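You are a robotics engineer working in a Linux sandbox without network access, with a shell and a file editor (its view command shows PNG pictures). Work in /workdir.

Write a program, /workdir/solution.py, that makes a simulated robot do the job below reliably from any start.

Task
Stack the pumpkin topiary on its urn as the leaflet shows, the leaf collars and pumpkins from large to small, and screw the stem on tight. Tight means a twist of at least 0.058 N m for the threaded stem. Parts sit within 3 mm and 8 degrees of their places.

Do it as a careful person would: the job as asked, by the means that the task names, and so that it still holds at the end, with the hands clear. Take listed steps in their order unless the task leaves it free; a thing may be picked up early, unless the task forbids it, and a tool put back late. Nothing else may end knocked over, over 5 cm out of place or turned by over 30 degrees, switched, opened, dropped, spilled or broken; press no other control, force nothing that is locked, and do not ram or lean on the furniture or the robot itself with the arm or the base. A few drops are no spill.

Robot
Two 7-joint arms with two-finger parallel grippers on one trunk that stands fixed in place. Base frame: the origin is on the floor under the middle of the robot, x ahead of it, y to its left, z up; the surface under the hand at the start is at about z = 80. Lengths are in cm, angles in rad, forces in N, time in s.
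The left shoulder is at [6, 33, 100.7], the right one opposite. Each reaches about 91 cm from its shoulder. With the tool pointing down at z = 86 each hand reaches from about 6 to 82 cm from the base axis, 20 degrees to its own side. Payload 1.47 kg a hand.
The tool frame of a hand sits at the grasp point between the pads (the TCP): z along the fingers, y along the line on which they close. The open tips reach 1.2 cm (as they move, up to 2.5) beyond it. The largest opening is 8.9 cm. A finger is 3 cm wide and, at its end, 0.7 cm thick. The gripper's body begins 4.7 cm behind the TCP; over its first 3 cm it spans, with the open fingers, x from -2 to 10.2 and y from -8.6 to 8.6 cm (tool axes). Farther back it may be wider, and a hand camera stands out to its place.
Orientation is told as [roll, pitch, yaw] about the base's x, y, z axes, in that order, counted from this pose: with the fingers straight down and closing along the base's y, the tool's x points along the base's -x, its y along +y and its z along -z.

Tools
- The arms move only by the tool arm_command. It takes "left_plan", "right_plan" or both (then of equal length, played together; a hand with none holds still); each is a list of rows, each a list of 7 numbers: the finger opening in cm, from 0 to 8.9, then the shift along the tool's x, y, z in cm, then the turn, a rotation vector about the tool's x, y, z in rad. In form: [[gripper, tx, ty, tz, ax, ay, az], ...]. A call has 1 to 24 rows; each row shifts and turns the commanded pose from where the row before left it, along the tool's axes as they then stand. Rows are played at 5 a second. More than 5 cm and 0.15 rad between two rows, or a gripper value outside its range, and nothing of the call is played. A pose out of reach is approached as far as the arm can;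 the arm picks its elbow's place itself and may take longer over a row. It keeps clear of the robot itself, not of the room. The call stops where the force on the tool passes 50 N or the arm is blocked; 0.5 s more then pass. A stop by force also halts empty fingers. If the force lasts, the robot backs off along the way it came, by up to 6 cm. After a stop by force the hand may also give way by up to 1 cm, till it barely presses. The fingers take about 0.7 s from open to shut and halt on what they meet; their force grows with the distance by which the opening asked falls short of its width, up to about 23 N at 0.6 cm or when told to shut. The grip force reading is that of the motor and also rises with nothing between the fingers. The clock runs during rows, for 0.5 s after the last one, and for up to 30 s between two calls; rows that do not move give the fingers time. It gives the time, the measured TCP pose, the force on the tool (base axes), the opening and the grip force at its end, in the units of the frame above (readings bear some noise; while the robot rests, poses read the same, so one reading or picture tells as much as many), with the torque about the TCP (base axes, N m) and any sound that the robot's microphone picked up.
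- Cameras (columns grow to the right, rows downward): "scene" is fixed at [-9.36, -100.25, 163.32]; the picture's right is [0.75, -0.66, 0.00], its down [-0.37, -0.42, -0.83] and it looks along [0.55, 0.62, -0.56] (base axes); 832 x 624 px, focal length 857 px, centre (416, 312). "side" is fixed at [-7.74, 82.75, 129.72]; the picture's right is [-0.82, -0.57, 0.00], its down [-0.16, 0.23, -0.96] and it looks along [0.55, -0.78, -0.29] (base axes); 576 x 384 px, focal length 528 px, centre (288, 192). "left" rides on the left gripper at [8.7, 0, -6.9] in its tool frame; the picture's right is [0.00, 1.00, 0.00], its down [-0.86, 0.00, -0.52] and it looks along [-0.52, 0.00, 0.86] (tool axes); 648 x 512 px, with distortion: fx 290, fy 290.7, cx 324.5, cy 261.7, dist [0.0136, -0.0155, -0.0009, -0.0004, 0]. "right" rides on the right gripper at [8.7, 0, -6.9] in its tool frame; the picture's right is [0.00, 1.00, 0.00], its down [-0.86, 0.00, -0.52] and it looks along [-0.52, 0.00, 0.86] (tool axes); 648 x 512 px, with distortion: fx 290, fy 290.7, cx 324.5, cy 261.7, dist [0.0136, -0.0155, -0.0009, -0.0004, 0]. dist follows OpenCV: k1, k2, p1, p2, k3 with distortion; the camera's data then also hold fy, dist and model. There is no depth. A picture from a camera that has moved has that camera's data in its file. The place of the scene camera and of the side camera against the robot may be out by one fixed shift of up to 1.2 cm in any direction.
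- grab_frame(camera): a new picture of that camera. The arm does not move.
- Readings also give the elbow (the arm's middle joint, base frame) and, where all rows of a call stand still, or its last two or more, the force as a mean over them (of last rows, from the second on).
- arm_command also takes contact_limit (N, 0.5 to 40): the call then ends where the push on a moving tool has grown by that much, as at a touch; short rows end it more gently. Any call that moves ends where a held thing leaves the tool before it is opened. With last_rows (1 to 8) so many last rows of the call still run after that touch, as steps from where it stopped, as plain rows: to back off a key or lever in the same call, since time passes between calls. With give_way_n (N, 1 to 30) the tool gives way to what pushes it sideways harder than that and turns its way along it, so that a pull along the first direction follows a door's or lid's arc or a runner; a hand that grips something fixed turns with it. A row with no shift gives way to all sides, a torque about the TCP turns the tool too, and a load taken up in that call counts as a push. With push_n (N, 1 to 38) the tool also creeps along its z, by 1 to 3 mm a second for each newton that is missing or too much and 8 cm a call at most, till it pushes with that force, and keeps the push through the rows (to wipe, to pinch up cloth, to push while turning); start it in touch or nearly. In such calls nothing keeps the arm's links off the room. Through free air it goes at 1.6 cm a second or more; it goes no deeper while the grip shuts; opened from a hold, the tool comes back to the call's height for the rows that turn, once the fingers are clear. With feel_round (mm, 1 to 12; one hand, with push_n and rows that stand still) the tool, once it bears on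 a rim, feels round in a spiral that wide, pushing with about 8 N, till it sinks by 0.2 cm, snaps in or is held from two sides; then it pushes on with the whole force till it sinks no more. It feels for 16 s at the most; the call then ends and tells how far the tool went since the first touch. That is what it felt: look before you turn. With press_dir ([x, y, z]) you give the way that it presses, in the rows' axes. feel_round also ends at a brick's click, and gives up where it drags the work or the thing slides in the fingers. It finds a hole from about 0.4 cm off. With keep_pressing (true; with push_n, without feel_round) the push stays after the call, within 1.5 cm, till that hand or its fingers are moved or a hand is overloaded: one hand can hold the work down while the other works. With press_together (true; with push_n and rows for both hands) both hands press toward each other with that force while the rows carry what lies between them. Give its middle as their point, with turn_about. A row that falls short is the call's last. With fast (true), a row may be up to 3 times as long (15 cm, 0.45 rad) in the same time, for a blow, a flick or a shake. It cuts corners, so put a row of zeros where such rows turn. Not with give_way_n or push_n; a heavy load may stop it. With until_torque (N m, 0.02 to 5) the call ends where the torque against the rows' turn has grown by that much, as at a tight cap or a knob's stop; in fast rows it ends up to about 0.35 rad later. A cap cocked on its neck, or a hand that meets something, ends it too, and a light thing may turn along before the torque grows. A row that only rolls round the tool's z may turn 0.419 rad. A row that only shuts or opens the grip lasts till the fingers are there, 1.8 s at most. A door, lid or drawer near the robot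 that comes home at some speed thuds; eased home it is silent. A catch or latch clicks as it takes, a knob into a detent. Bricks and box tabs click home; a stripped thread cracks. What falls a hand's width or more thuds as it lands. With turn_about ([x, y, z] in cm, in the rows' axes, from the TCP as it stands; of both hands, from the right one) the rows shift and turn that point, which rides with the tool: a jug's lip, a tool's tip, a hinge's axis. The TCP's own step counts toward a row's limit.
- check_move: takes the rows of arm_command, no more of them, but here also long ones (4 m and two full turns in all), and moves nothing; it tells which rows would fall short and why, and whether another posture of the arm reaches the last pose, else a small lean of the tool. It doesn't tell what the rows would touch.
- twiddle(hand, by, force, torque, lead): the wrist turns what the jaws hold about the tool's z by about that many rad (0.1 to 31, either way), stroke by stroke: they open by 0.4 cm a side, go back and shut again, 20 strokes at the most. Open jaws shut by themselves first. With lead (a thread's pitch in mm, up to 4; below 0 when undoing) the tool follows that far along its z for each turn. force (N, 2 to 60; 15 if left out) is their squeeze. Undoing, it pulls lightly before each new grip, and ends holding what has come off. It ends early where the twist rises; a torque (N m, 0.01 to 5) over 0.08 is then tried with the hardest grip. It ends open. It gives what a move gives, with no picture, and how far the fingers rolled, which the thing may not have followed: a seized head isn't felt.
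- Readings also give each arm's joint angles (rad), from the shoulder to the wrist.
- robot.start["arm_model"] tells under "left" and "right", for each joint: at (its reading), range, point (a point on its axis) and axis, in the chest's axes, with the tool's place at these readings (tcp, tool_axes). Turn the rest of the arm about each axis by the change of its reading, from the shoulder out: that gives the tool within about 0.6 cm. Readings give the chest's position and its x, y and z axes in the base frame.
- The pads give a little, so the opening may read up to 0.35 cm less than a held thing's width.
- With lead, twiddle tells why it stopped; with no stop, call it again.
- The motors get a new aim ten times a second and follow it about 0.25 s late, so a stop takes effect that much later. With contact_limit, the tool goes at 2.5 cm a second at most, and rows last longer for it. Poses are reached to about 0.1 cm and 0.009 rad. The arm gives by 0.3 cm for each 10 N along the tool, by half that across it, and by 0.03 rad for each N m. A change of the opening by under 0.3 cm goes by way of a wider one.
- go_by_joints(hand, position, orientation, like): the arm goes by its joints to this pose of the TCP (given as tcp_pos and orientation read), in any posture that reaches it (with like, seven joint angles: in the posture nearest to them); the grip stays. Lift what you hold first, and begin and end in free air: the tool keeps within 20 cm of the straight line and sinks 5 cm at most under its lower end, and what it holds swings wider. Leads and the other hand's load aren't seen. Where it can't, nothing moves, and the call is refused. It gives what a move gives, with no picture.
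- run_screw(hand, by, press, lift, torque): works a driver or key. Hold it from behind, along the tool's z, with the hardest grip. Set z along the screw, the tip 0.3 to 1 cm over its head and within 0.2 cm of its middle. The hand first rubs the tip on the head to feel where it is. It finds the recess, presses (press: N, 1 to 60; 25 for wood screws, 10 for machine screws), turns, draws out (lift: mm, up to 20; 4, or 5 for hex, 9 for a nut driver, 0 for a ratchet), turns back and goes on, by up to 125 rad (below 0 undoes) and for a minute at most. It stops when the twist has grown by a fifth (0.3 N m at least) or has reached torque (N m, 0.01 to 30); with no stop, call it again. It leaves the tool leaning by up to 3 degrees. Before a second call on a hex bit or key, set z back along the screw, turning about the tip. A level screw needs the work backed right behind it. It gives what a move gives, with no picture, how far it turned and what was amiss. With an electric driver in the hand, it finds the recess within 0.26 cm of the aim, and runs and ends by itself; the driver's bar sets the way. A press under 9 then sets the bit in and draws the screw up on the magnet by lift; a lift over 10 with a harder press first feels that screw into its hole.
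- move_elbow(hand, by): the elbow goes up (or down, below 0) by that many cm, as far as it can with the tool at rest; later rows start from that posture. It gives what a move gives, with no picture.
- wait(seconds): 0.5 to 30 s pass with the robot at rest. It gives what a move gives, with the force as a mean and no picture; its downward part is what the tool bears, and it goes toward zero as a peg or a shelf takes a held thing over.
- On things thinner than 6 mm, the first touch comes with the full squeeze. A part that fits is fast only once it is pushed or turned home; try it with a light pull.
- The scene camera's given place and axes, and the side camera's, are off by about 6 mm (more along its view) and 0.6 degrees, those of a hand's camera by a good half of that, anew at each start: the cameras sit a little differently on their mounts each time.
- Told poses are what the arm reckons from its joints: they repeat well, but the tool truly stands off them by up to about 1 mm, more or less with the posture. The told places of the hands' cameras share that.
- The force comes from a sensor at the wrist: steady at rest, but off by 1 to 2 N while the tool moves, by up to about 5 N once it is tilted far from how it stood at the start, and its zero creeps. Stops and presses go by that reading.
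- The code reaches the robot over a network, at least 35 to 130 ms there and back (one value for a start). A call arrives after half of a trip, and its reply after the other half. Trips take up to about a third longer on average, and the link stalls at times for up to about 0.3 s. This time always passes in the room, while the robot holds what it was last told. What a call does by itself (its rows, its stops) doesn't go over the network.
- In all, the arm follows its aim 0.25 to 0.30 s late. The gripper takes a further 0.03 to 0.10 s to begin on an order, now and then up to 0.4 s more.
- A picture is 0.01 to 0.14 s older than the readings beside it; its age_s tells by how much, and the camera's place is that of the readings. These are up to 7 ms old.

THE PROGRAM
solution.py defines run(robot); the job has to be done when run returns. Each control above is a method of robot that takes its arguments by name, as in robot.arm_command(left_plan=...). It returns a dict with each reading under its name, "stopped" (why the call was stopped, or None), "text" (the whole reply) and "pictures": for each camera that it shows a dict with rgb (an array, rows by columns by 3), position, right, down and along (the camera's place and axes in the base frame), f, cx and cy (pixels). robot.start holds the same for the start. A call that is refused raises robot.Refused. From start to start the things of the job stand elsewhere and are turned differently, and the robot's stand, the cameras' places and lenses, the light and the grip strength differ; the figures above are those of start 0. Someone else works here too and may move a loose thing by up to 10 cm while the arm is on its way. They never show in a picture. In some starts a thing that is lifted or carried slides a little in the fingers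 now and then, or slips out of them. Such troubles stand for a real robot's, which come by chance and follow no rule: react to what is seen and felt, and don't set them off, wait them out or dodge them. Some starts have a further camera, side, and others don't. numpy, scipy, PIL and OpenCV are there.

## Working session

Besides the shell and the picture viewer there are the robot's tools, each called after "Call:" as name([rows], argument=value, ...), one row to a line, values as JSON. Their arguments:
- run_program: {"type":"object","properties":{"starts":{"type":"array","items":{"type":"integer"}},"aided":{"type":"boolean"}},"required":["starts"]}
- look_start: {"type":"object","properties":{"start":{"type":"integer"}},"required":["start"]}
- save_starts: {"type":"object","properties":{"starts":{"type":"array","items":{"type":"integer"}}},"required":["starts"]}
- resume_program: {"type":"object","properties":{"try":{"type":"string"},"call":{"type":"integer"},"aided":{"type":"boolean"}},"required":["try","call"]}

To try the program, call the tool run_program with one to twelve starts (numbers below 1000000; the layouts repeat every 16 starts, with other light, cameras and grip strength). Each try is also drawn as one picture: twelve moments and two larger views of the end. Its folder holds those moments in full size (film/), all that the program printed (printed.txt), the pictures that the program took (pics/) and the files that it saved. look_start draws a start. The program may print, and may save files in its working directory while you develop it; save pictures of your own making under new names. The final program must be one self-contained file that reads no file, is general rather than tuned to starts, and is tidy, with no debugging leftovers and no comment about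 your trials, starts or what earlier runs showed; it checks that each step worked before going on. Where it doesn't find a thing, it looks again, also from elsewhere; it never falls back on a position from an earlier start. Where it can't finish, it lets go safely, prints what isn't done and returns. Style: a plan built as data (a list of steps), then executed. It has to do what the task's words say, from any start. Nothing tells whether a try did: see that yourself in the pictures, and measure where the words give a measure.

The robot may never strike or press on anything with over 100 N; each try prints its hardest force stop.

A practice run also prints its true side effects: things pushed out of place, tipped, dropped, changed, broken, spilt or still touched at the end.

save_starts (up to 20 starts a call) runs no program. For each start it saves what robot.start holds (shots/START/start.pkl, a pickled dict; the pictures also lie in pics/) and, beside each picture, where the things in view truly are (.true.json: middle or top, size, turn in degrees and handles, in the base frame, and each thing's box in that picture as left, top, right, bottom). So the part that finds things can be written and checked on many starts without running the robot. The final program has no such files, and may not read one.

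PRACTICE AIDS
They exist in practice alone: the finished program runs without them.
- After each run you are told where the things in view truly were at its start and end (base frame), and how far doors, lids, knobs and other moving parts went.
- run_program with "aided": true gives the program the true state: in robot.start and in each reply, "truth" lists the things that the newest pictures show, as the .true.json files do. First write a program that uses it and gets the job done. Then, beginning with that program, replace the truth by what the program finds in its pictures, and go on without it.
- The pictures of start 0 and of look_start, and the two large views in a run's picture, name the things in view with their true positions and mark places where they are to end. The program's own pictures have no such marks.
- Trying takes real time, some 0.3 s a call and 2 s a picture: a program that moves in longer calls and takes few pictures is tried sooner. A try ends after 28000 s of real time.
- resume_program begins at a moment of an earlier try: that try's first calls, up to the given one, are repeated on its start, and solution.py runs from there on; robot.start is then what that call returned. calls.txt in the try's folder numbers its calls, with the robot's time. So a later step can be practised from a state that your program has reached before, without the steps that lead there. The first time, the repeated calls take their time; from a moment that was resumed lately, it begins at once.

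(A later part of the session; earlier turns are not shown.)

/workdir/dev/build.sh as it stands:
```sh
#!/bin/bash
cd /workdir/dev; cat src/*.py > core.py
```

```bash
cd /workdir; wc -l dev/src/*.py dev/hook.py; cat dev/mk.sh; ls runs
```

```text
  116 dev/src/10_geom.py
   31 dev/src/15_parts.py
  121 dev/src/20_arm.py
   81 dev/src/30_space.py
   88 dev/src/35_view.py
  228 dev/src/40_hand.py
   51 dev/src/50_calib.py
   58 dev/src/55_colour.py
  100 dev/src/60_survey.py
  204 dev/src/70_fit.py
  145 dev/src/75_grip.py
  357 dev/src/80_job.py
   86 dev/hook.py
 1666 total
#!/bin/bash
cd /workdir; dev/build.sh; if [ "$1" = final ]; then cp dev/core.py solution.py; else cat dev/core.py dev/hook.py > solution.py; fi; python3 -c "import solution"
002_start0
003_start3
004_start1
005_start1
006_start1
007_start16
007_start17
007_start18
008_start19
008_start20
008_start21
008_start23
008_start25
008_start26
008_start28
008_start29
008_start30
008_start31
008_start34
009_start1
010_start1
011_start0
011_start2
011_start3
011_start4
011_start5
011_start6
012_start3
013_start3
014_start3
015_start3
016_start3
017_start2
017_start4
```

```bash
cd /workdir; cat dev/src/80_job.py
```

```text
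# ---------------------------------------------------------------- the job

SURVEY_Z = 112.0
SURVEY_STOPS = {"right": ((50, -48, 0.3), (62, -40, 0.2), (50, -28, 0.1), (62, -18, 0.0), (50, -8, 0.0)),
                "left": ((50, 22, -0.6), (62, 12, -0.5), (50, 4, -0.3), (68, -2, -0.3))}
LEAST_LIKENESS = {"urn": 0.4, "collar": 0.35, "pumpkin": 0.35, "stem": 0.14}
LEAST_FIT = {"urn": 0.3, "collar": 0.6, "pumpkin": 0.35, "stem": 0.58}
THREAD_PITCH = 0.1
THREAD_DEPTH = 0.6
TIGHT = 0.095
ATTEMPTS = 8


class Job(Rig):
    """The steps of the plan."""

    def __init__(self, robot):
        super().__init__(robot)
        self.stacked, self.missed = [], None
        self.random = np.random.default_rng(0)

    @property
    def loose(self):
        return [part for part in (URN, *STACK) if part not in self.stacked and all(hand.part != part for hand in self.hands.values())]

    @property
    def free_hands(self):
        return [hand for hand in self.hands.values() if hand.part is None]

    def take_over(self, route):
        """Clears the other arm away and goes to the beginning of a route."""
        route.hand.other.park()
        route.hand.enter(route)

    def views_along(self, hand, stops, spread):
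        """Pictures from high above the stops, each (x, y, yaw), scattered by this spread."""
        hand.other.park()
        hand.grip(WIDE_OPEN)
        views = []
        for stop in stops:
            x, y, yaw = stop + self.random.uniform(-1, 1, 3) * (spread, spread, spread / 15)
            turns = np.array([0, -0.3, 0.3, -0.6, 0.6])
            ways = [[Pose(np.array([x, y, SURVEY_Z]), tool_axes(yaw + by, 0))] for by in turns]
            route = hand.best_way(ways, WIDE_OPEN, 2 * np.abs(turns))
            if route:
                hand.enter(route)
                views.append(hand.look())
        return views

    def calibrate(self, hand, views):
        """Learns where the hand's camera sits and how it shows colours. Gives the views with that applied."""
        for attempt in range(4):
            hand.mount = find_mount(views) or find_mount(views[-2:])
            hand.board_tone = find_board_tone(views)
            if hand.mount and hand.board_tone is not None:
                return [View(view.picture, hand.mount, hand.board_tone) for view in views]
            views = views + self.views_along(hand, [(56, -8 + 10 * hand.side, -0.4 * hand.side)] * 2, 6)
        raise Trouble(f"the {hand.name} camera could not be calibrated")

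    def overview(self, spread):
        views = []
        for hand in self.free_hands:
            taken = self.views_along(hand, SURVEY_STOPS[hand.name], spread)
            views += taken if hand.mount else self.calibrate(hand, taken)
        return views

    def notice(self, views, parts):
        """Notes where these things show in the views, if not where they were thought to be. Gives those that show."""
        seen = []
        for part, ((score, place), *_) in spot(views, parts, 1).items():
            if score > LEAST_LIKENESS[part.kind]:
                seen.append(part)
                if part not in self.space.poses or norm((self.space.poses[part].p - place)[:2]) > 1.5:
                    self.space.poses[part] = Pose(place, np.eye(3))
        return seen

    def survey(self):
        """Finds the urn, the parts and whatever is in the way."""
        views = []
        for attempt in range(3):
            views += self.overview(4 * attempt)
            missing = set(self.loose) - set(self.notice(views, self.loose))
            if not missing:
                self.space.set_room(*map_room(views, {part: pose.p for part, pose in self.space.poses.items()}))
                return
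        raise Trouble("not found: " + ", ".join(sorted(part.name for part in missing)))

    def close_views(self, part, place):
        """Three pictures of a place from close by, or none if no hand gets there."""
        route = cheapest(looking_route(hand, part, place) for hand in self.free_hands)
        if route is None:
            return []
        hand = route.hand
        hand.grip(WIDE_OPEN)
        self.take_over(route)
        views = [hand.look()]
        for pose in route.poses[1:]:
            hand.go(pose, contact_limit=15)
            views.append(hand.look())
        return views

    def inspect(self, part, place):
        """Measures a thing at a place, or near by if it shows there. Gives its pose or None."""
        for _ in range(2):
            views = self.close_views(part, place)
            if not views:
                break
            pose, fit = measure(views, part, place)
            if fit > LEAST_FIT[part.kind] and (part is URN or self.has_room(part, pose.p)):
                if norm((pose.p - place)[:2]) < 2.5:
                    return pose
                place = pose.p
            else:
                score, place = spot(views, [part], 1)[part][0]
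                if score < LEAST_LIKENESS[part.kind] or not self.has_room(part, place):
                    break
            self.space.poses[part] = Pose(place, np.eye(3))
        return None

    def has_room(self, part, place):
        """Whether a part could be at this place, and not some other thing that is known."""
        return self.space.gaps(place[None], 0.0, (part,), floor=False)[0] > 0.3

    def locate(self, part):
        """Measures a thing where it was last seen; if it isn't there, searches all over."""
        places = [self.space.poses[part].p] if part in self.space.poses else []
        for attempt in range(3):
            if attempt or not places:
                views = self.overview(3 * attempt)
                self.notice(views, self.loose)
                places = [place for score, place in spot(views, [part])[part]
                          if score > 0.6 * LEAST_LIKENESS[part.kind] and self.has_room(part, place)]
            for place in places:
                pose = self.inspect(part, place)
                if pose:
                    self.set_pose(part, pose)
                    return pose
        raise Lost(f"the {part.name} was not found")

    def set_pose(self, part, pose):
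        self.space.poses[part] = pose
        if part is URN:
            self.space.poses.update({other: seat_of(other, pose) for other in self.stacked})

    def take(self, part, grasp):
        hand, (away, near, at) = grasp.take.hand, grasp.take.poses
        hand.grip(opening_for(part))
        self.take_over(grasp.take)
        if not shows_at([hand.look()], part, self.space.poses[part]) and self.missed is not part:
            self.missed = part
            raise Trouble(f"the {part.name} is no longer there")
        self.missed = None
        hand.go(near, shift=1.0, contact_limit=6)
        if hand.move(at, shift=0.4, contact_limit=5) and norm(hand.pose.p - at.p) > 0.35:
            raise Trouble(f"the fingers met something at the {part.name}")
        hand.grip(0)
        hand.part, hand.held = part, hand.pose.inverse() @ grasp.pose
        hand.held.p[1] = (at.inverse() @ grasp.pose).p[1]
        hand.check_grip()
        del self.space.poses[part]
        hand.look()
        hand.go(at.shifted(UP), shift=0.5)
        hand.go(away, shift=2.0)
        hand.check_grip()

    def let_go(self, hand, back):
        self.space.poses[hand.part] = hand.pose @ hand.held
        hand.grip(opening_for(hand.part) - 0.6)
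        hand.part = None
        hand.go(hand.pose.backed(back), shift=2.0)

    def set_down(self, route):
        hand, at = route.hand, route.poses[-1]
        self.take_over(route)
        hand.check_grip()
        if not hand.move(at.shifted(0.7 * UP), shift=1.0, contact_limit=5):
            hand.move(at.shifted(-0.5 * UP), shift=0.15, contact_limit=3)
        self.let_go(hand, BACK_OFF)

    def approach_rod(self, hand, lean):
        """Brings the held part next to the rod and makes sure that the urn is where it was. Gives the tool's axes."""
        for _ in range(2):
            route = rod_route(hand, hand.part, lean)
            if route is None:
                raise Trouble(f"the {hand.name} arm can't bring the {hand.part.name} to the rod")
            self.take_over(route)
            hand.check_grip()
            if shows_at([hand.look()], URN, self.space.poses[URN]):
                return route.poses[1].R
            self.locate(URN)
        raise Trouble("the urn does not show where it was measured")

    def thread(self, hand, axes):
        """Lowers the held part onto the tip of the rod, feeling for the hole if it stops on the tip."""
        part, urn = hand.part, self.space.poses[URN]
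        entered = over_rod(part, urn, -0.2 if part is STEM else -1.0).p[2]

        def tool_for(gap):
            return Pose(over_rod(part, urn, gap).p - axes @ hand.held.p, axes)
        hand.go(tool_for(2.2))
        if not hand.move(tool_for(0.7), shift=0.5, contact_limit=4):
            hand.move(tool_for(-1.5), shift=0.2, contact_limit=3)
        if hand.holds and height_held(hand) > entered:
            touched = hand.pose
            hand.play([[0] * 7] * 3, push_n=3, feel_round=5, press_dir=(axes.T @ -UP).tolist())
            if hand.pose.p[2] > touched.p[2] - 0.15:
                hand.move(touched, shift=0.2)
        hand.check_grip()
        if height_held(hand) > entered + 0.25:
            raise Trouble(f"the {part.name} did not go onto the rod")

    def slide_down(self, hand):
        """Takes the held part down the rod until it rests on what is below."""
        seat = seat_of(hand.part, self.space.poses[URN]).p[2]
        for above, shift, limit in ((0.8, 1.0, 8), (-0.6, 0.3, 4)):
            if hand.holds and height_held(hand) > seat + above:
                hand.move(hand.pose.shifted((seat + above - height_held(hand)) * UP), shift=shift, contact_limit=limit)
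        self.let_go(hand, BACK_OFF)

    def screw_on(self, hand):
        """Turns the stem a flat at a time, swinging the tool round the rod and pressing the urn to the table,
        until the wrist feels that it is tight."""
        start, strokes = hand.pose, 0
        down = start.R.T @ -UP

        def swing(angle, **options):
            count = math.ceil(angle / 0.11)
            return hand.play([[0, 0, 0, 0, *(down * angle / count).tolist()]] * count, turn_about=hand.held.p.tolist(),
                             push_n=10, press_dir=down.tolist(), **options)

        def rest_of_stroke():
            return STROKE + turn_vector(hand.pose.R @ start.R.T)[2]

        def twist():
            return hand.reading("wrist_torque")[2]
        while strokes * STROKE < 2 * np.pi * (THREAD_DEPTH / THREAD_PITCH + 3):
            unloaded = twist()
            hand.grip(0)
            hand.check_grip()
            if rest_of_stroke() > 0.1 and swing(rest_of_stroke(), until_torque=TIGHT):
                while rest_of_stroke() > 0.1 and hand.holds:
                    swing(0.15)
                    if twist() - unloaded > TIGHT:
                        break
            loaded = twist()
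            hand.grip(STEM.grip_width + 1.2)
            if loaded - twist() > TIGHT:
                self.let_go(hand, 4)
                return
            if rest_of_stroke() <= 0.1:
                strokes += 1
                hand.go(start.shifted(-min(THREAD_PITCH * strokes * STROKE / (2 * np.pi), THREAD_DEPTH) * UP))
        self.let_go(hand, 4)
        raise Trouble("the stem does not get tight")

    def sits(self, part):
        """Looks at the topiary from above: measures the urn anew, and tells whether the part is in its place."""
        urn = self.space.poses[URN]
        views = self.close_views(URN, urn.p)
        if not views:
            raise Trouble("no hand can look at the urn")
        pose, fit = measure(views, URN, urn.p)
        if fit > LEAST_FIT["urn"] and norm(pose.p - urn.p) > 0.15:
            urn = pose
        if shows_at(views, part, seat_of(part, urn)):
            self.stacked.append(part)
        self.set_pose(URN, urn)
        return part in self.stacked

    def recover(self):
        """After trouble: frees the hands, and stands what they still hold on the table."""
        for hand in self.hands.values():
            if hand.part and not hand.holds:
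                self.space.poses.setdefault(hand.part, Pose(np.array([*hand.pose.p[:2], TABLE_Z + 2]), np.eye(3)))
                hand.part = None
            if hand.part:
                urn = self.space.poses[URN]
                at_rod = norm(((hand.pose @ hand.held).p - urn.p)[:2]) < 2
                rise = over_rod(hand.part, urn, 2).p[2] - height_held(hand) if at_rod else 2
                hand.move(hand.pose.shifted(rise * UP), shift=1.0, contact_limit=10)
                route = setting_route(hand, hand.part, -math.atan2(hand.held.axis[0], -hand.held.axis[2]))
                if route is None:
                    raise Trouble(f"no free spot for the {hand.part.name}")
                self.set_down(route)
            else:
                hand.grip(max(hand.gap + 1.5, hand.asked_gap))
                if hand.clearance(hand.q[None])[0] < 2:
                    hand.move(hand.pose.backed(4), shift=1.0, contact_limit=10)

    def pick_up(self, part):
        """Takes a part so that it can go on the rod; one that lies badly for that is first stood on a free spot."""
        hands = list(self.hands.values())
        for _ in range(3):
            pose = self.locate(part)
            grasp = threading_grasp(hands, part, pose)
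            if grasp:
                self.take(part, grasp)
                return grasp
            grasp = moving_grasp(hands, part, pose)
            if grasp is None:
                break
            self.take(part, grasp)
            self.set_down(grasp.put)
        raise Trouble(f"there is no good way to take the {part.name}")

    def fit_on(self, part, fasten):
        """Puts a part on the rod and fastens it there, until the pictures show it in its place."""
        for _ in range(ATTEMPTS):
            may_sit = False
            try:
                self.recover()
                grasp = self.pick_up(part)
                hand = grasp.take.hand
                axes = self.approach_rod(hand, grasp.lean)
                may_sit = part is not STEM
                self.thread(hand, axes)
                fasten(self, hand)
                may_sit = True
            except Lost:
                raise
            except Trouble as trouble:
                print(f"Trouble with the {part.name}: {trouble}")
                may_sit = may_sit and not hand.holds
                if may_sit:
                    self.recover()
            if may_sit and self.sits(part):
                return
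        raise Trouble(f"the {part.name} could not be fitted")

    def withdraw(self):
        self.recover()
        for hand in self.hands.values():
            hand.park()


def height_held(hand):
    return (hand.pose @ hand.held).p[2]


PLAN = [
    ("find the things", Job.survey),
    ("measure the urn", Job.locate, URN),
    *((f"stack the {part.name}", Job.fit_on, part, Job.slide_down) for part in STACK[:-1]),
    ("screw the stem on tight", Job.fit_on, STEM, Job.screw_on),
    ("take the hands away", Job.withdraw),
]


def run(robot):
    job = Job(robot)
    for number, (_, step, *arguments) in enumerate(PLAN):
        try:
            step(job, *arguments)
        except Trouble as trouble:
            print(f"Stopped: {trouble}. Not done: " + "; ".join(title for title, *_ in PLAN[number:]))
            return
    print("The topiary is stacked and its stem is tight.")
```

```bash
cd /workdir; cat dev/src/10_geom.py dev/src/15_parts.py dev/src/20_arm.py dev/src/30_space.py dev/src/35_view.py
```

```text
"""Stacks the pumpkin topiary on its urn and screws the stem on. Lengths are in cm, angles in rad."""
import math
from dataclasses import dataclass, field, replace
from functools import cached_property

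import cv2
import numpy as np
from scipy import ndimage
from scipy.optimize import least_squares
from scipy.spatial.transform import Rotation

HANDS = ("left", "right")
UP = np.array([0.0, 0.0, 1.0])
TABLE_Z = 80.0
BOARD_Z = 80.9
WIDE_OPEN = 8.9


class Trouble(Exception):
    """A step did not work out."""


class Lost(Trouble):
    """A thing is nowhere to be seen."""


# ---------------------------------------------------------------- geometry

def unit(v):
    v = np.asarray(v, float)
    return v / np.maximum(np.linalg.norm(v, axis=-1, keepdims=True), 1e-12)


def norm(v):
    return np.linalg.norm(v, axis=-1)


def turn(vector):
    return Rotation.from_rotvec(np.array(vector, float)).as_matrix()


def turn_vector(matrix):
    return Rotation.from_matrix(matrix).as_rotvec()


def angle_between(a, b):
    return math.acos(float(np.clip(unit(a) @ unit(b), -1, 1)))


def heading(yaw):
    return np.array([math.cos(yaw), math.sin(yaw), 0.0])


def frame_along(axis):
    """The frame that the shortest turn from upright to this axis gives."""
    side = np.cross(UP, axis)
    if norm(side) < 1e-9:
        return np.eye(3) if axis[2] > 0 else np.diag([1.0, -1.0, -1.0])
    return turn(unit(side) * angle_between(UP, axis))


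def circle(radius, z=0.0, count=24):
    """Points on a level circle and the outward directions there."""
    angles = np.arange(count) * 2 * np.pi / count
    outward = np.stack([np.cos(angles), np.sin(angles), 0 * angles], -1)
    return radius * outward + z * UP, outward


def lattice(reach, step, rises):
    steps = np.arange(-reach, reach + 1e-6, step)
    return np.stack(np.meshgrid(steps, steps, rises), -1).reshape(-1, 3)


def grid_points(xs, ys, z):
    return np.stack(np.broadcast_arrays(xs[:, None], ys[None], z), -1)


FINGERS_DOWN = np.diag([-1.0, 1.0, -1.0])


def tool_axes(yaw, lean):
    """Fingers down, then leaning to point along the heading yaw; the camera is then on the low side."""
    return turn([0, 0, yaw]) @ turn([0, -lean, 0]) @ FINGERS_DOWN


@dataclass
class Pose:
    p: np.ndarray
    R: np.ndarray

    def __matmul__(self, other):
        return Pose(self.p + self.R @ other.p, self.R @ other.R)

    def inverse(self):
        return Pose(-self.R.T @ self.p, self.R.T)

    def apply(self, points):
        return np.asarray(points, float) @ self.R.T + self.p

    def shifted(self, by):
        return Pose(self.p + by, self.R)

    def backed(self, by):
        return self.shifted(-by * self.R[:, 2])

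    def towards(self, other, share):
        return Pose(self.p + share * (other.p - self.p), self.R @ turn(share * turn_vector(self.R.T @ other.R)))

    def steps_to(self, other, shift, angle):
        return max(1, math.ceil(max(norm(other.p - self.p) / shift, norm(turn_vector(self.R.T @ other.R)) / angle)))

    @property
    def axis(self):
        return self.R[:, 2]


# ---------------------------------------------------------------- the things of the job

@dataclass(frozen=True)
class Part:
    name: str
    kind: str
    colour: str
    radius: float
    height: float
    grip_width: float


URN = Part("urn", "urn", "moss", 4.9, 6.2, 0.0)
LARGE_COLLAR = Part("large leaf collar", "collar", "brown", 4.85, 1.6, 2.6)
LARGE_PUMPKIN = Part("large pumpkin", "pumpkin", "green", 2.95, 4.4, 5.8)
MIDDLE_COLLAR = Part("middle leaf collar", "collar", "orange", 3.9, 1.6, 2.6)
MIDDLE_PUMPKIN = Part("middle pumpkin", "pumpkin", "white", 2.5, 3.8, 4.9)
SMALL_COLLAR = Part("small leaf collar", "collar", "red", 3.25, 1.6, 2.6)
SMALL_PUMPKIN = Part("small pumpkin", "pumpkin", "teal", 2.05, 3.2, 4.05)
STEM = Part("stem", "stem", "bark", 1.05, 3.4, 1.6)
STACK = (LARGE_COLLAR, LARGE_PUMPKIN, MIDDLE_COLLAR, MIDDLE_PUMPKIN, SMALL_COLLAR, SMALL_PUMPKIN, STEM)

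MOSS_Z = 86.0
MOSS_RADIUS = 4.35
ROD_TOP_Z = 103.1
ROD_RADIUS = 0.3
HUB_RADIUS = 1.35
LEAF_DEPTH = 1.33
HOLE_RADIUS = 0.39


# ---------------------------------------------------------------- the robot's body

CAMERA_AT = np.array([8.7, 0.0, -6.9])
FINGER_HALF_WIDTH = 1.5


def tip_reach(gap):
    """How far the finger tips stand beyond the TCP; the linkage swings them forward as they close."""
    return -3.0 + math.sqrt(5.5 ** 2 - (gap / 2 - 0.9) ** 2)


def gripper_balls(gap):
    """Balls (x, y, z, radius) in the tool frame that cover the gripper: first the fingers, then the rest."""
    tip, half = tip_reach(gap), gap / 2
    fingers = [(x, s * (half + 0.35), tip - back, 0.4)
               for s in (-1, 1) for x in (-1.1, 0, 1.1) for back in (0.4, 1.3, 2.2, 3.1)]
    rest = []
    for s in (-1, 1):
        rest += [(0, s * (half + 1.2), tip - 3.9, 1.5), (0, s * (half + 2.1), tip - 5.8, 1.3),
                 (0, s * (half + 3.0), tip - 7.6, 1.3)]
    rest += [(x, y, -5.9, 1.3) for x in (-1.0, 1.0) for y in (-4, -2, 0, 2, 4)]
    rest += [(0, y, z, r) for y in (-2.6, 0, 2.6) for z, r in ((-7.8, 2.8), (-10.5, 3.2), (-13.2, 3.6))]
    rest += [(-4.7, y, z, 1.15) for y in (-0.8, 0.8) for z in (-9.1, -10.9)]
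    rest += [(9.5, 0, -8.0, 1.9), (7.3, 0, -9.8, 0.9), (5.5, 0, -11.0, 0.9)]
    rest += [(0, 0, -16.8, 5.3), (0, 0, -21, 4.5), (0, 0, -25, 4.5)]
    return np.array(fingers), np.array(rest, float)


class Arm:
    """Kinematics of one arm, for many postures at once."""

    def __init__(self, model, chest):
        self.rest = np.array(model["at"])
        self.limits = np.array(model["range"])
        self.points = chest.apply(model["point"])
        self.axes = unit(model["axis"]) @ chest.R.T
        self.tool = chest @ Pose(np.array(model["tcp"]), Rotation.from_matrix(np.array(model["tool_axes"]).T).as_matrix())
        self.skews = np.array([np.cross(np.eye(3), a) for a in self.axes])
        shoulder, elbow, wrist = self.points[0], self.points[3], self.points[4]
        bend = wrist + self.axes[4] * ((elbow - wrist) @ self.axes[4])
        balls = [(2, shoulder + share * (elbow - shoulder), 7.0) for share in (0, 0.35, 0.7, 1)]
        balls += [(3, (elbow + bend) / 2 + 0.1 * (wrist - bend), 6.5)]
        balls += [(4, bend + share * (wrist - bend), 6.0) for share in (0.25, 0.43, 0.61, 0.8)]
        balls += [(4, wrist + side * self.axes[5], 5.5) for side in (-3.5, 3.5)]
        balls += [(5, (wrist + self.points[6]) / 2, 4.5)]
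        self.ball_link = [b[0] for b in balls]
        self.ball_at = np.array([b[1] for b in balls])
        self.ball_radius = np.array([b[2] for b in balls])

    def links(self, q):
        """Turn and shift of each link, shaped (n, 7, 3, 3) and (n, 7, 3)."""
        d = np.atleast_2d(q) - self.rest
        turns = (np.eye(3) + np.sin(d)[..., None, None] * self.skews
                 + (1 - np.cos(d))[..., None, None] * (self.skews @ self.skews))
        shifts = self.points - np.einsum("njab,jb->nja", turns, self.points)
        for j in range(1, 7):
            shifts[:, j] = shifts[:, j - 1] + np.einsum("nab,nb->na", turns[:, j - 1], shifts[:, j])
            turns[:, j] = turns[:, j - 1] @ turns[:, j]
        return turns, shifts

    def tool_of(self, turns, shifts):
        return turns[:, 6] @ self.tool.p + shifts[:, 6], turns[:, 6] @ self.tool.R

    def pose(self, q):
        p, R = self.tool_of(*self.links(q))
        return Pose(p[0], R[0])

    def balls(self, q, carried):
        """Middles (n, m, 3) and radii (m) of the arm's balls and of those carried in the tool frame."""
        turns, shifts = self.links(q)
        own = np.einsum("nmab,mb->nma", turns[:, self.ball_link], self.ball_at) + shifts[:, self.ball_link]
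        p, R = self.tool_of(turns, shifts)
        at_tool = np.einsum("nab,mb->nma", R, carried[:, :3]) + p[:, None]
        return np.concatenate([own, at_tool], 1), np.concatenate([self.ball_radius, carried[:, 3]])

    def solve(self, q, p, R, rounds, damping=1e-3):
        """Moves postures to the tool poses by least joint motion, as the robot does. Gives them, the miss and the ease."""
        q = np.array(q, float)
        for i in range(rounds + 1):
            turns, shifts = self.links(q)
            now_p, now_R = self.tool_of(turns, shifts)
            axes = np.einsum("njab,jb->nja", turns, self.axes)
            points = np.einsum("njab,jb->nja", turns, self.points) + shifts
            jacobian = np.concatenate([np.cross(axes, now_p[:, None] - points) / 30, axes], 2)
            error = np.concatenate([(p - now_p) / 30, turn_vector(R @ now_R.transpose(0, 2, 1))], 1)
            square = jacobian.transpose(0, 2, 1) @ jacobian
            if i == rounds:
                return q, norm(error), np.sqrt(np.abs(np.linalg.eigvalsh(square)[:, 0]))
            step = (jacobian @ np.linalg.solve(square + damping * np.eye(6), error[..., None]))[..., 0]
            q += step * np.minimum(1, 0.5 / np.maximum(np.abs(step).max(1, keepdims=True), 1e-9))

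    def slack(self, q):
        return np.minimum(q - self.limits[:, 0], self.limits[:, 1] - q).min(-1)

    def postures(self, p, R):
        """Elbow-up postures, with the elbow swung to several sides, for each tool pose. Gives them and their pose's index."""
        swings = np.array([-1.3, -0.85, -0.4, 0.0, 0.4, 0.85, 1.3])
        index = np.repeat(np.arange(len(p)), len(swings))
        p, R, swing = p[index], R[index], np.tile(swings, len(p))
        wrist = p - 22 * R[:, :, 2] - self.points[0]
        now = self.points[4] - self.points[0]
        q = np.tile(self.rest, (len(p), 1))
        ahead = np.sign(np.cross(self.axes[1], UP) @ now)
        aim = np.arctan2(wrist[:, 1], wrist[:, 0])
        first = np.cross(self.axes[1], UP) * ahead
        q[:, 0] += (aim - math.atan2(first[1], first[0])) * self.axes[0][2]
        q[:, 1] = np.clip((norm(wrist) - 38) / 28, 0.15, 1.2) * ahead
        q[:, 0] -= 0.7 * swing * self.axes[0][2] * self.axes[2][2] / abs(self.axes[2][2])
        q[:, 2] = swing
        q[:, 3] = np.clip(2.7 - (norm(wrist) - 25) / 22, 0.7, 2.6)
        q[:, 4], q[:, 5] = 0.0, 0.9
        _, now_R = self.tool_of(*self.links(q))
        last_axis = np.sign(self.axes[6] @ self.tool.axis)
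        local = now_R.transpose(0, 2, 1) @ R
        q[:, 6] += last_axis * np.arctan2(local[:, 1, 0] - local[:, 0, 1], local[:, 0, 0] + local[:, 1, 1])
        q, miss, _ = self.solve(q, p, R, 14)
        q[:, ::2] = (q[:, ::2] + np.pi) % (2 * np.pi) - np.pi
        good = (miss < 2e-3) & (self.slack(q) > 0.08)
        return q[good], index[good]


# ---------------------------------------------------------------- what is in the way

GRID_LOW = np.array([26.0, -78.0, TABLE_Z])
GRID_SHAPE = (70, 130, 50)
NEAR_X, FAR_X = 39.0, 88.0
MAP_STEP = 0.25
MAP_XS, MAP_YS = (GRID_LOW[k] + np.arange(0, GRID_SHAPE[k], MAP_STEP) for k in (0, 1))


def drum_distance(points, pose, radius, half_height):
    local = (points - pose.p) @ pose.R
    out = np.stack([np.hypot(local[..., 0], local[..., 1]) - radius, np.abs(local[..., 2]) - half_height], -1)
    return norm(np.maximum(out, 0)) + np.minimum(out.max(-1), 0)


def drums_of(part, pose):
    """Drums (pose, radius, half height) that cover a thing. The urn's pose is at the moss, the others' at their middles."""
    if part.kind == "urn":
        rod = (ROD_TOP_Z - MOSS_Z) / 2
        return [(pose.backed(4), 4.1, 2), (pose.backed(0.9), part.radius, 1.2), (pose.backed(-rod), ROD_RADIUS, rod)]
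    if part.kind == "collar":
        return [(pose.backed(0.55), part.radius, 0.25), (pose, HUB_RADIUS, part.height / 2)]
    return [(pose, part.radius, part.height / 2)]


def balls_of(part, pose):
    """Balls (x, y, z, radius) that cover a carried part."""
    if part.kind == "collar":
        middles, radii = np.vstack([circle(part.radius - 0.4, -0.4, 12)[0], np.zeros(3)]), [0.4] * 12 + [0.8]
    elif part.kind == "stem":
        middles, radii = np.outer([-0.8, 0, 0.8], UP), [0.9] * 3
    else:
        middles, radii = circle(part.radius - part.height / 2, 0, 6)[0], [part.height / 2] * 6
    return np.column_stack([pose.apply(middles), radii])


class Space:
    """The table, the boards and the surroundings as maps, and the things of the job by their last known poses."""

    def __init__(self):
        self.poses = {}
        unknown = np.broadcast_to(MAP_XS[::4, None] > NEAR_X, GRID_SHAPE[:2])
        self.set_room(np.full((len(MAP_XS), len(MAP_YS)), BOARD_Z), np.zeros(GRID_SHAPE[:2], bool),
                      np.where(unknown, ROD_TOP_Z, TABLE_Z))

    def set_room(self, floor, bare, heights):
        self.floor, self.bare = floor, bare
        solid = GRID_LOW[2] + np.arange(GRID_SHAPE[2]) < heights[..., None] - 1e-6
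        self.distance = ndimage.distance_transform_edt(~solid).astype(np.float32) - 0.5

    def floor_at(self, points):
        cell = np.clip(np.rint((points[..., :2] - GRID_LOW[:2]) / MAP_STEP).astype(int), 0, np.array(self.floor.shape) - 1)
        return self.floor[cell[..., 0], cell[..., 1]]

    def gaps(self, middles, radii, ignore=(), floor=True):
        """Free distance around each ball."""
        cells = np.moveaxis(middles - GRID_LOW, -1, 0)
        gap = ndimage.map_coordinates(self.distance, cells, order=1, mode="nearest")
        if floor:
            gap = np.minimum(gap, middles[..., 2] - np.where(np.greater(radii, 1), BOARD_Z - 0.3, self.floor_at(middles)))
        for part, pose in self.poses.items():
            if part not in ignore:
                for drum in drums_of(part, pose):
                    gap = np.minimum(gap, drum_distance(middles, *drum))
        return gap - radii

    def free_spots(self, part, near, count=4):
        """Roomy places on bare, level ground where the part could stand, as its poses there."""
        cells = grid_points(MAP_XS[::4], MAP_YS[::4], self.floor[::4, ::4] + part.height / 2)
        level = np.maximum(*(ndimage.distance_transform_edt(self.bare & (self.floor[::4, ::4] == z)) for z in (TABLE_Z, BOARD_Z)))
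        room = self.gaps(cells, part.radius, floor=False)
        cost = 0.08 * norm(cells - near) + 12 / np.clip(room, 1, 12) + 4 / np.clip(level - part.radius, 0.5, 5)
        cost[(level < part.radius + 1.5) | (room < 3) | (cells[..., 0] < 38) | (cells[..., 0] > 70)] = np.inf
        spots = []
        while len(spots) < count and np.isfinite(cost.min()):
            place = cells[np.unravel_index(cost.argmin(), cost.shape)]
            spots.append(Pose(place, np.eye(3)))
            cost[norm(cells - place) < 9] = np.inf
        return spots


# ---------------------------------------------------------------- cameras

MOUNT = Pose(np.array([8.66, 0.0, -6.9]), np.array([[0, 1, 0], [-0.856, 0, -0.517], [-0.517, 0, 0.856]]).T)
MOUNT.R = Rotation.from_matrix(MOUNT.R).as_matrix()
PALM_EDGE = (2.4, 0.0, -4.5)


class View:
    """A picture with the pose of its camera (x right, y down, z along)."""

    def __init__(self, picture, mount=None, board_tone=None, gap=WIDE_OPEN):
        self.picture, self.board_tone, self.gap, self.summed = picture, board_tone, gap, {}
        axes = np.array([picture["right"], picture["down"], picture["along"]], float).T
        self.camera = Pose(np.array(picture["position"], float), Rotation.from_matrix(axes).as_matrix())
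        self.tool = None
        if mount is not None:
            self.tool = self.camera @ MOUNT.inverse()
            self.camera = self.tool @ mount
        self.focal = np.array([picture["f"], picture.get("fy", picture["f"])])
        self.middle = np.array([picture["cx"], picture["cy"]]) - 0.5
        self.lens = np.array(picture.get("dist", np.zeros(5)), float)
        self.rgb = np.asarray(picture["rgb"], np.float32)

    def project(self, points, camera=None):
        camera = camera or self.camera
        local = (np.asarray(points, float) - camera.p) @ camera.R
        ahead = np.maximum(local[..., 2], 0.3)
        x, y = np.clip(local[..., 0] / ahead, -1.3, 1.3), np.clip(local[..., 1] / ahead, -1.3, 1.3)
        k1, k2, p1, p2, k3 = self.lens
        r2 = x * x + y * y
        bulge = 1 + r2 * (k1 + r2 * (k2 + r2 * k3))
        bent = np.stack([x * bulge + 2 * p1 * x * y + p2 * (r2 + 2 * x * x),
                         y * bulge + p1 * (r2 + 2 * y * y) + 2 * p2 * x * y], -1)
        return np.where(local[..., 2:] > 0.3, bent * self.focal + self.middle, -1e3)

    def rays(self, pixels):
        bent = (np.asarray(pixels, float) - self.middle) / self.focal
        flat = cv2.undistortPoints(bent.reshape(-1, 1, 2), np.eye(3), self.lens).reshape(bent.shape)
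        return unit(np.concatenate([flat, np.ones(flat.shape[:-1] + (1,))], -1)) @ self.camera.R.T

    def inside(self, pixels, margin=1):
        size = np.array(self.rgb.shape[1::-1])
        return ((pixels >= margin) & (pixels <= size - 1 - margin)).all(-1)

    @cached_property
    def unblocked(self):
        """The pixels that the camera's own gripper leaves free."""
        free = np.ones(self.rgb.shape[:2], np.uint8)
        if self.tool is not None:
            balls = np.vstack(gripper_balls(self.gap))
            balls = balls[(balls[:, 2] > -6.5) & (balls[:, 0] < 4)]
            middles = self.tool.apply(balls[:, :3])
            depths = np.maximum((middles - self.camera.p) @ self.camera.axis, 4)
            for (x, y), radius in zip(self.project(middles), (balls[:, 3] + 0.25) * self.focal[0] / depths):
                cv2.circle(free, (int(x), int(y)), int(radius), 0, -1)
            free[int(self.project(self.tool.apply(PALM_EDGE))[1]):] = 0
        return free

    def sees(self, points):
        pixels = self.project(points)
        return self.inside(pixels, 2) & (sample(self.unblocked, pixels) > 0)

    @cached_property
    def tones(self):
        return tones_of(self.rgb, 0.9) - self.board_tone

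    @cached_property
    def shares(self):
        return colour_shares(self.tones)

    def share(self, *colours):
        if colours not in self.summed:
            self.summed[colours] = sum(self.shares[colour].astype(np.float32) for colour in colours) / 255
        return self.summed[colours]


def sample(image, pixels):
    """The image's values at pixels of any array shape, by linear interpolation."""
    flat = np.asarray(pixels, np.float32).reshape(-1, 2)
    padded = np.concatenate([flat, np.zeros((512 - len(flat) % 512, 2), np.float32)]).reshape(-1, 512, 2)
    values = cv2.remap(image, padded, None, cv2.INTER_LINEAR, borderMode=cv2.BORDER_REPLICATE)
    return values.reshape(-1, *image.shape[2:])[:len(flat)].reshape(np.shape(pixels)[:-1] + image.shape[2:])


def tool_for_camera(position, axes):
    return Pose(position - axes @ MOUNT.p, axes)
```

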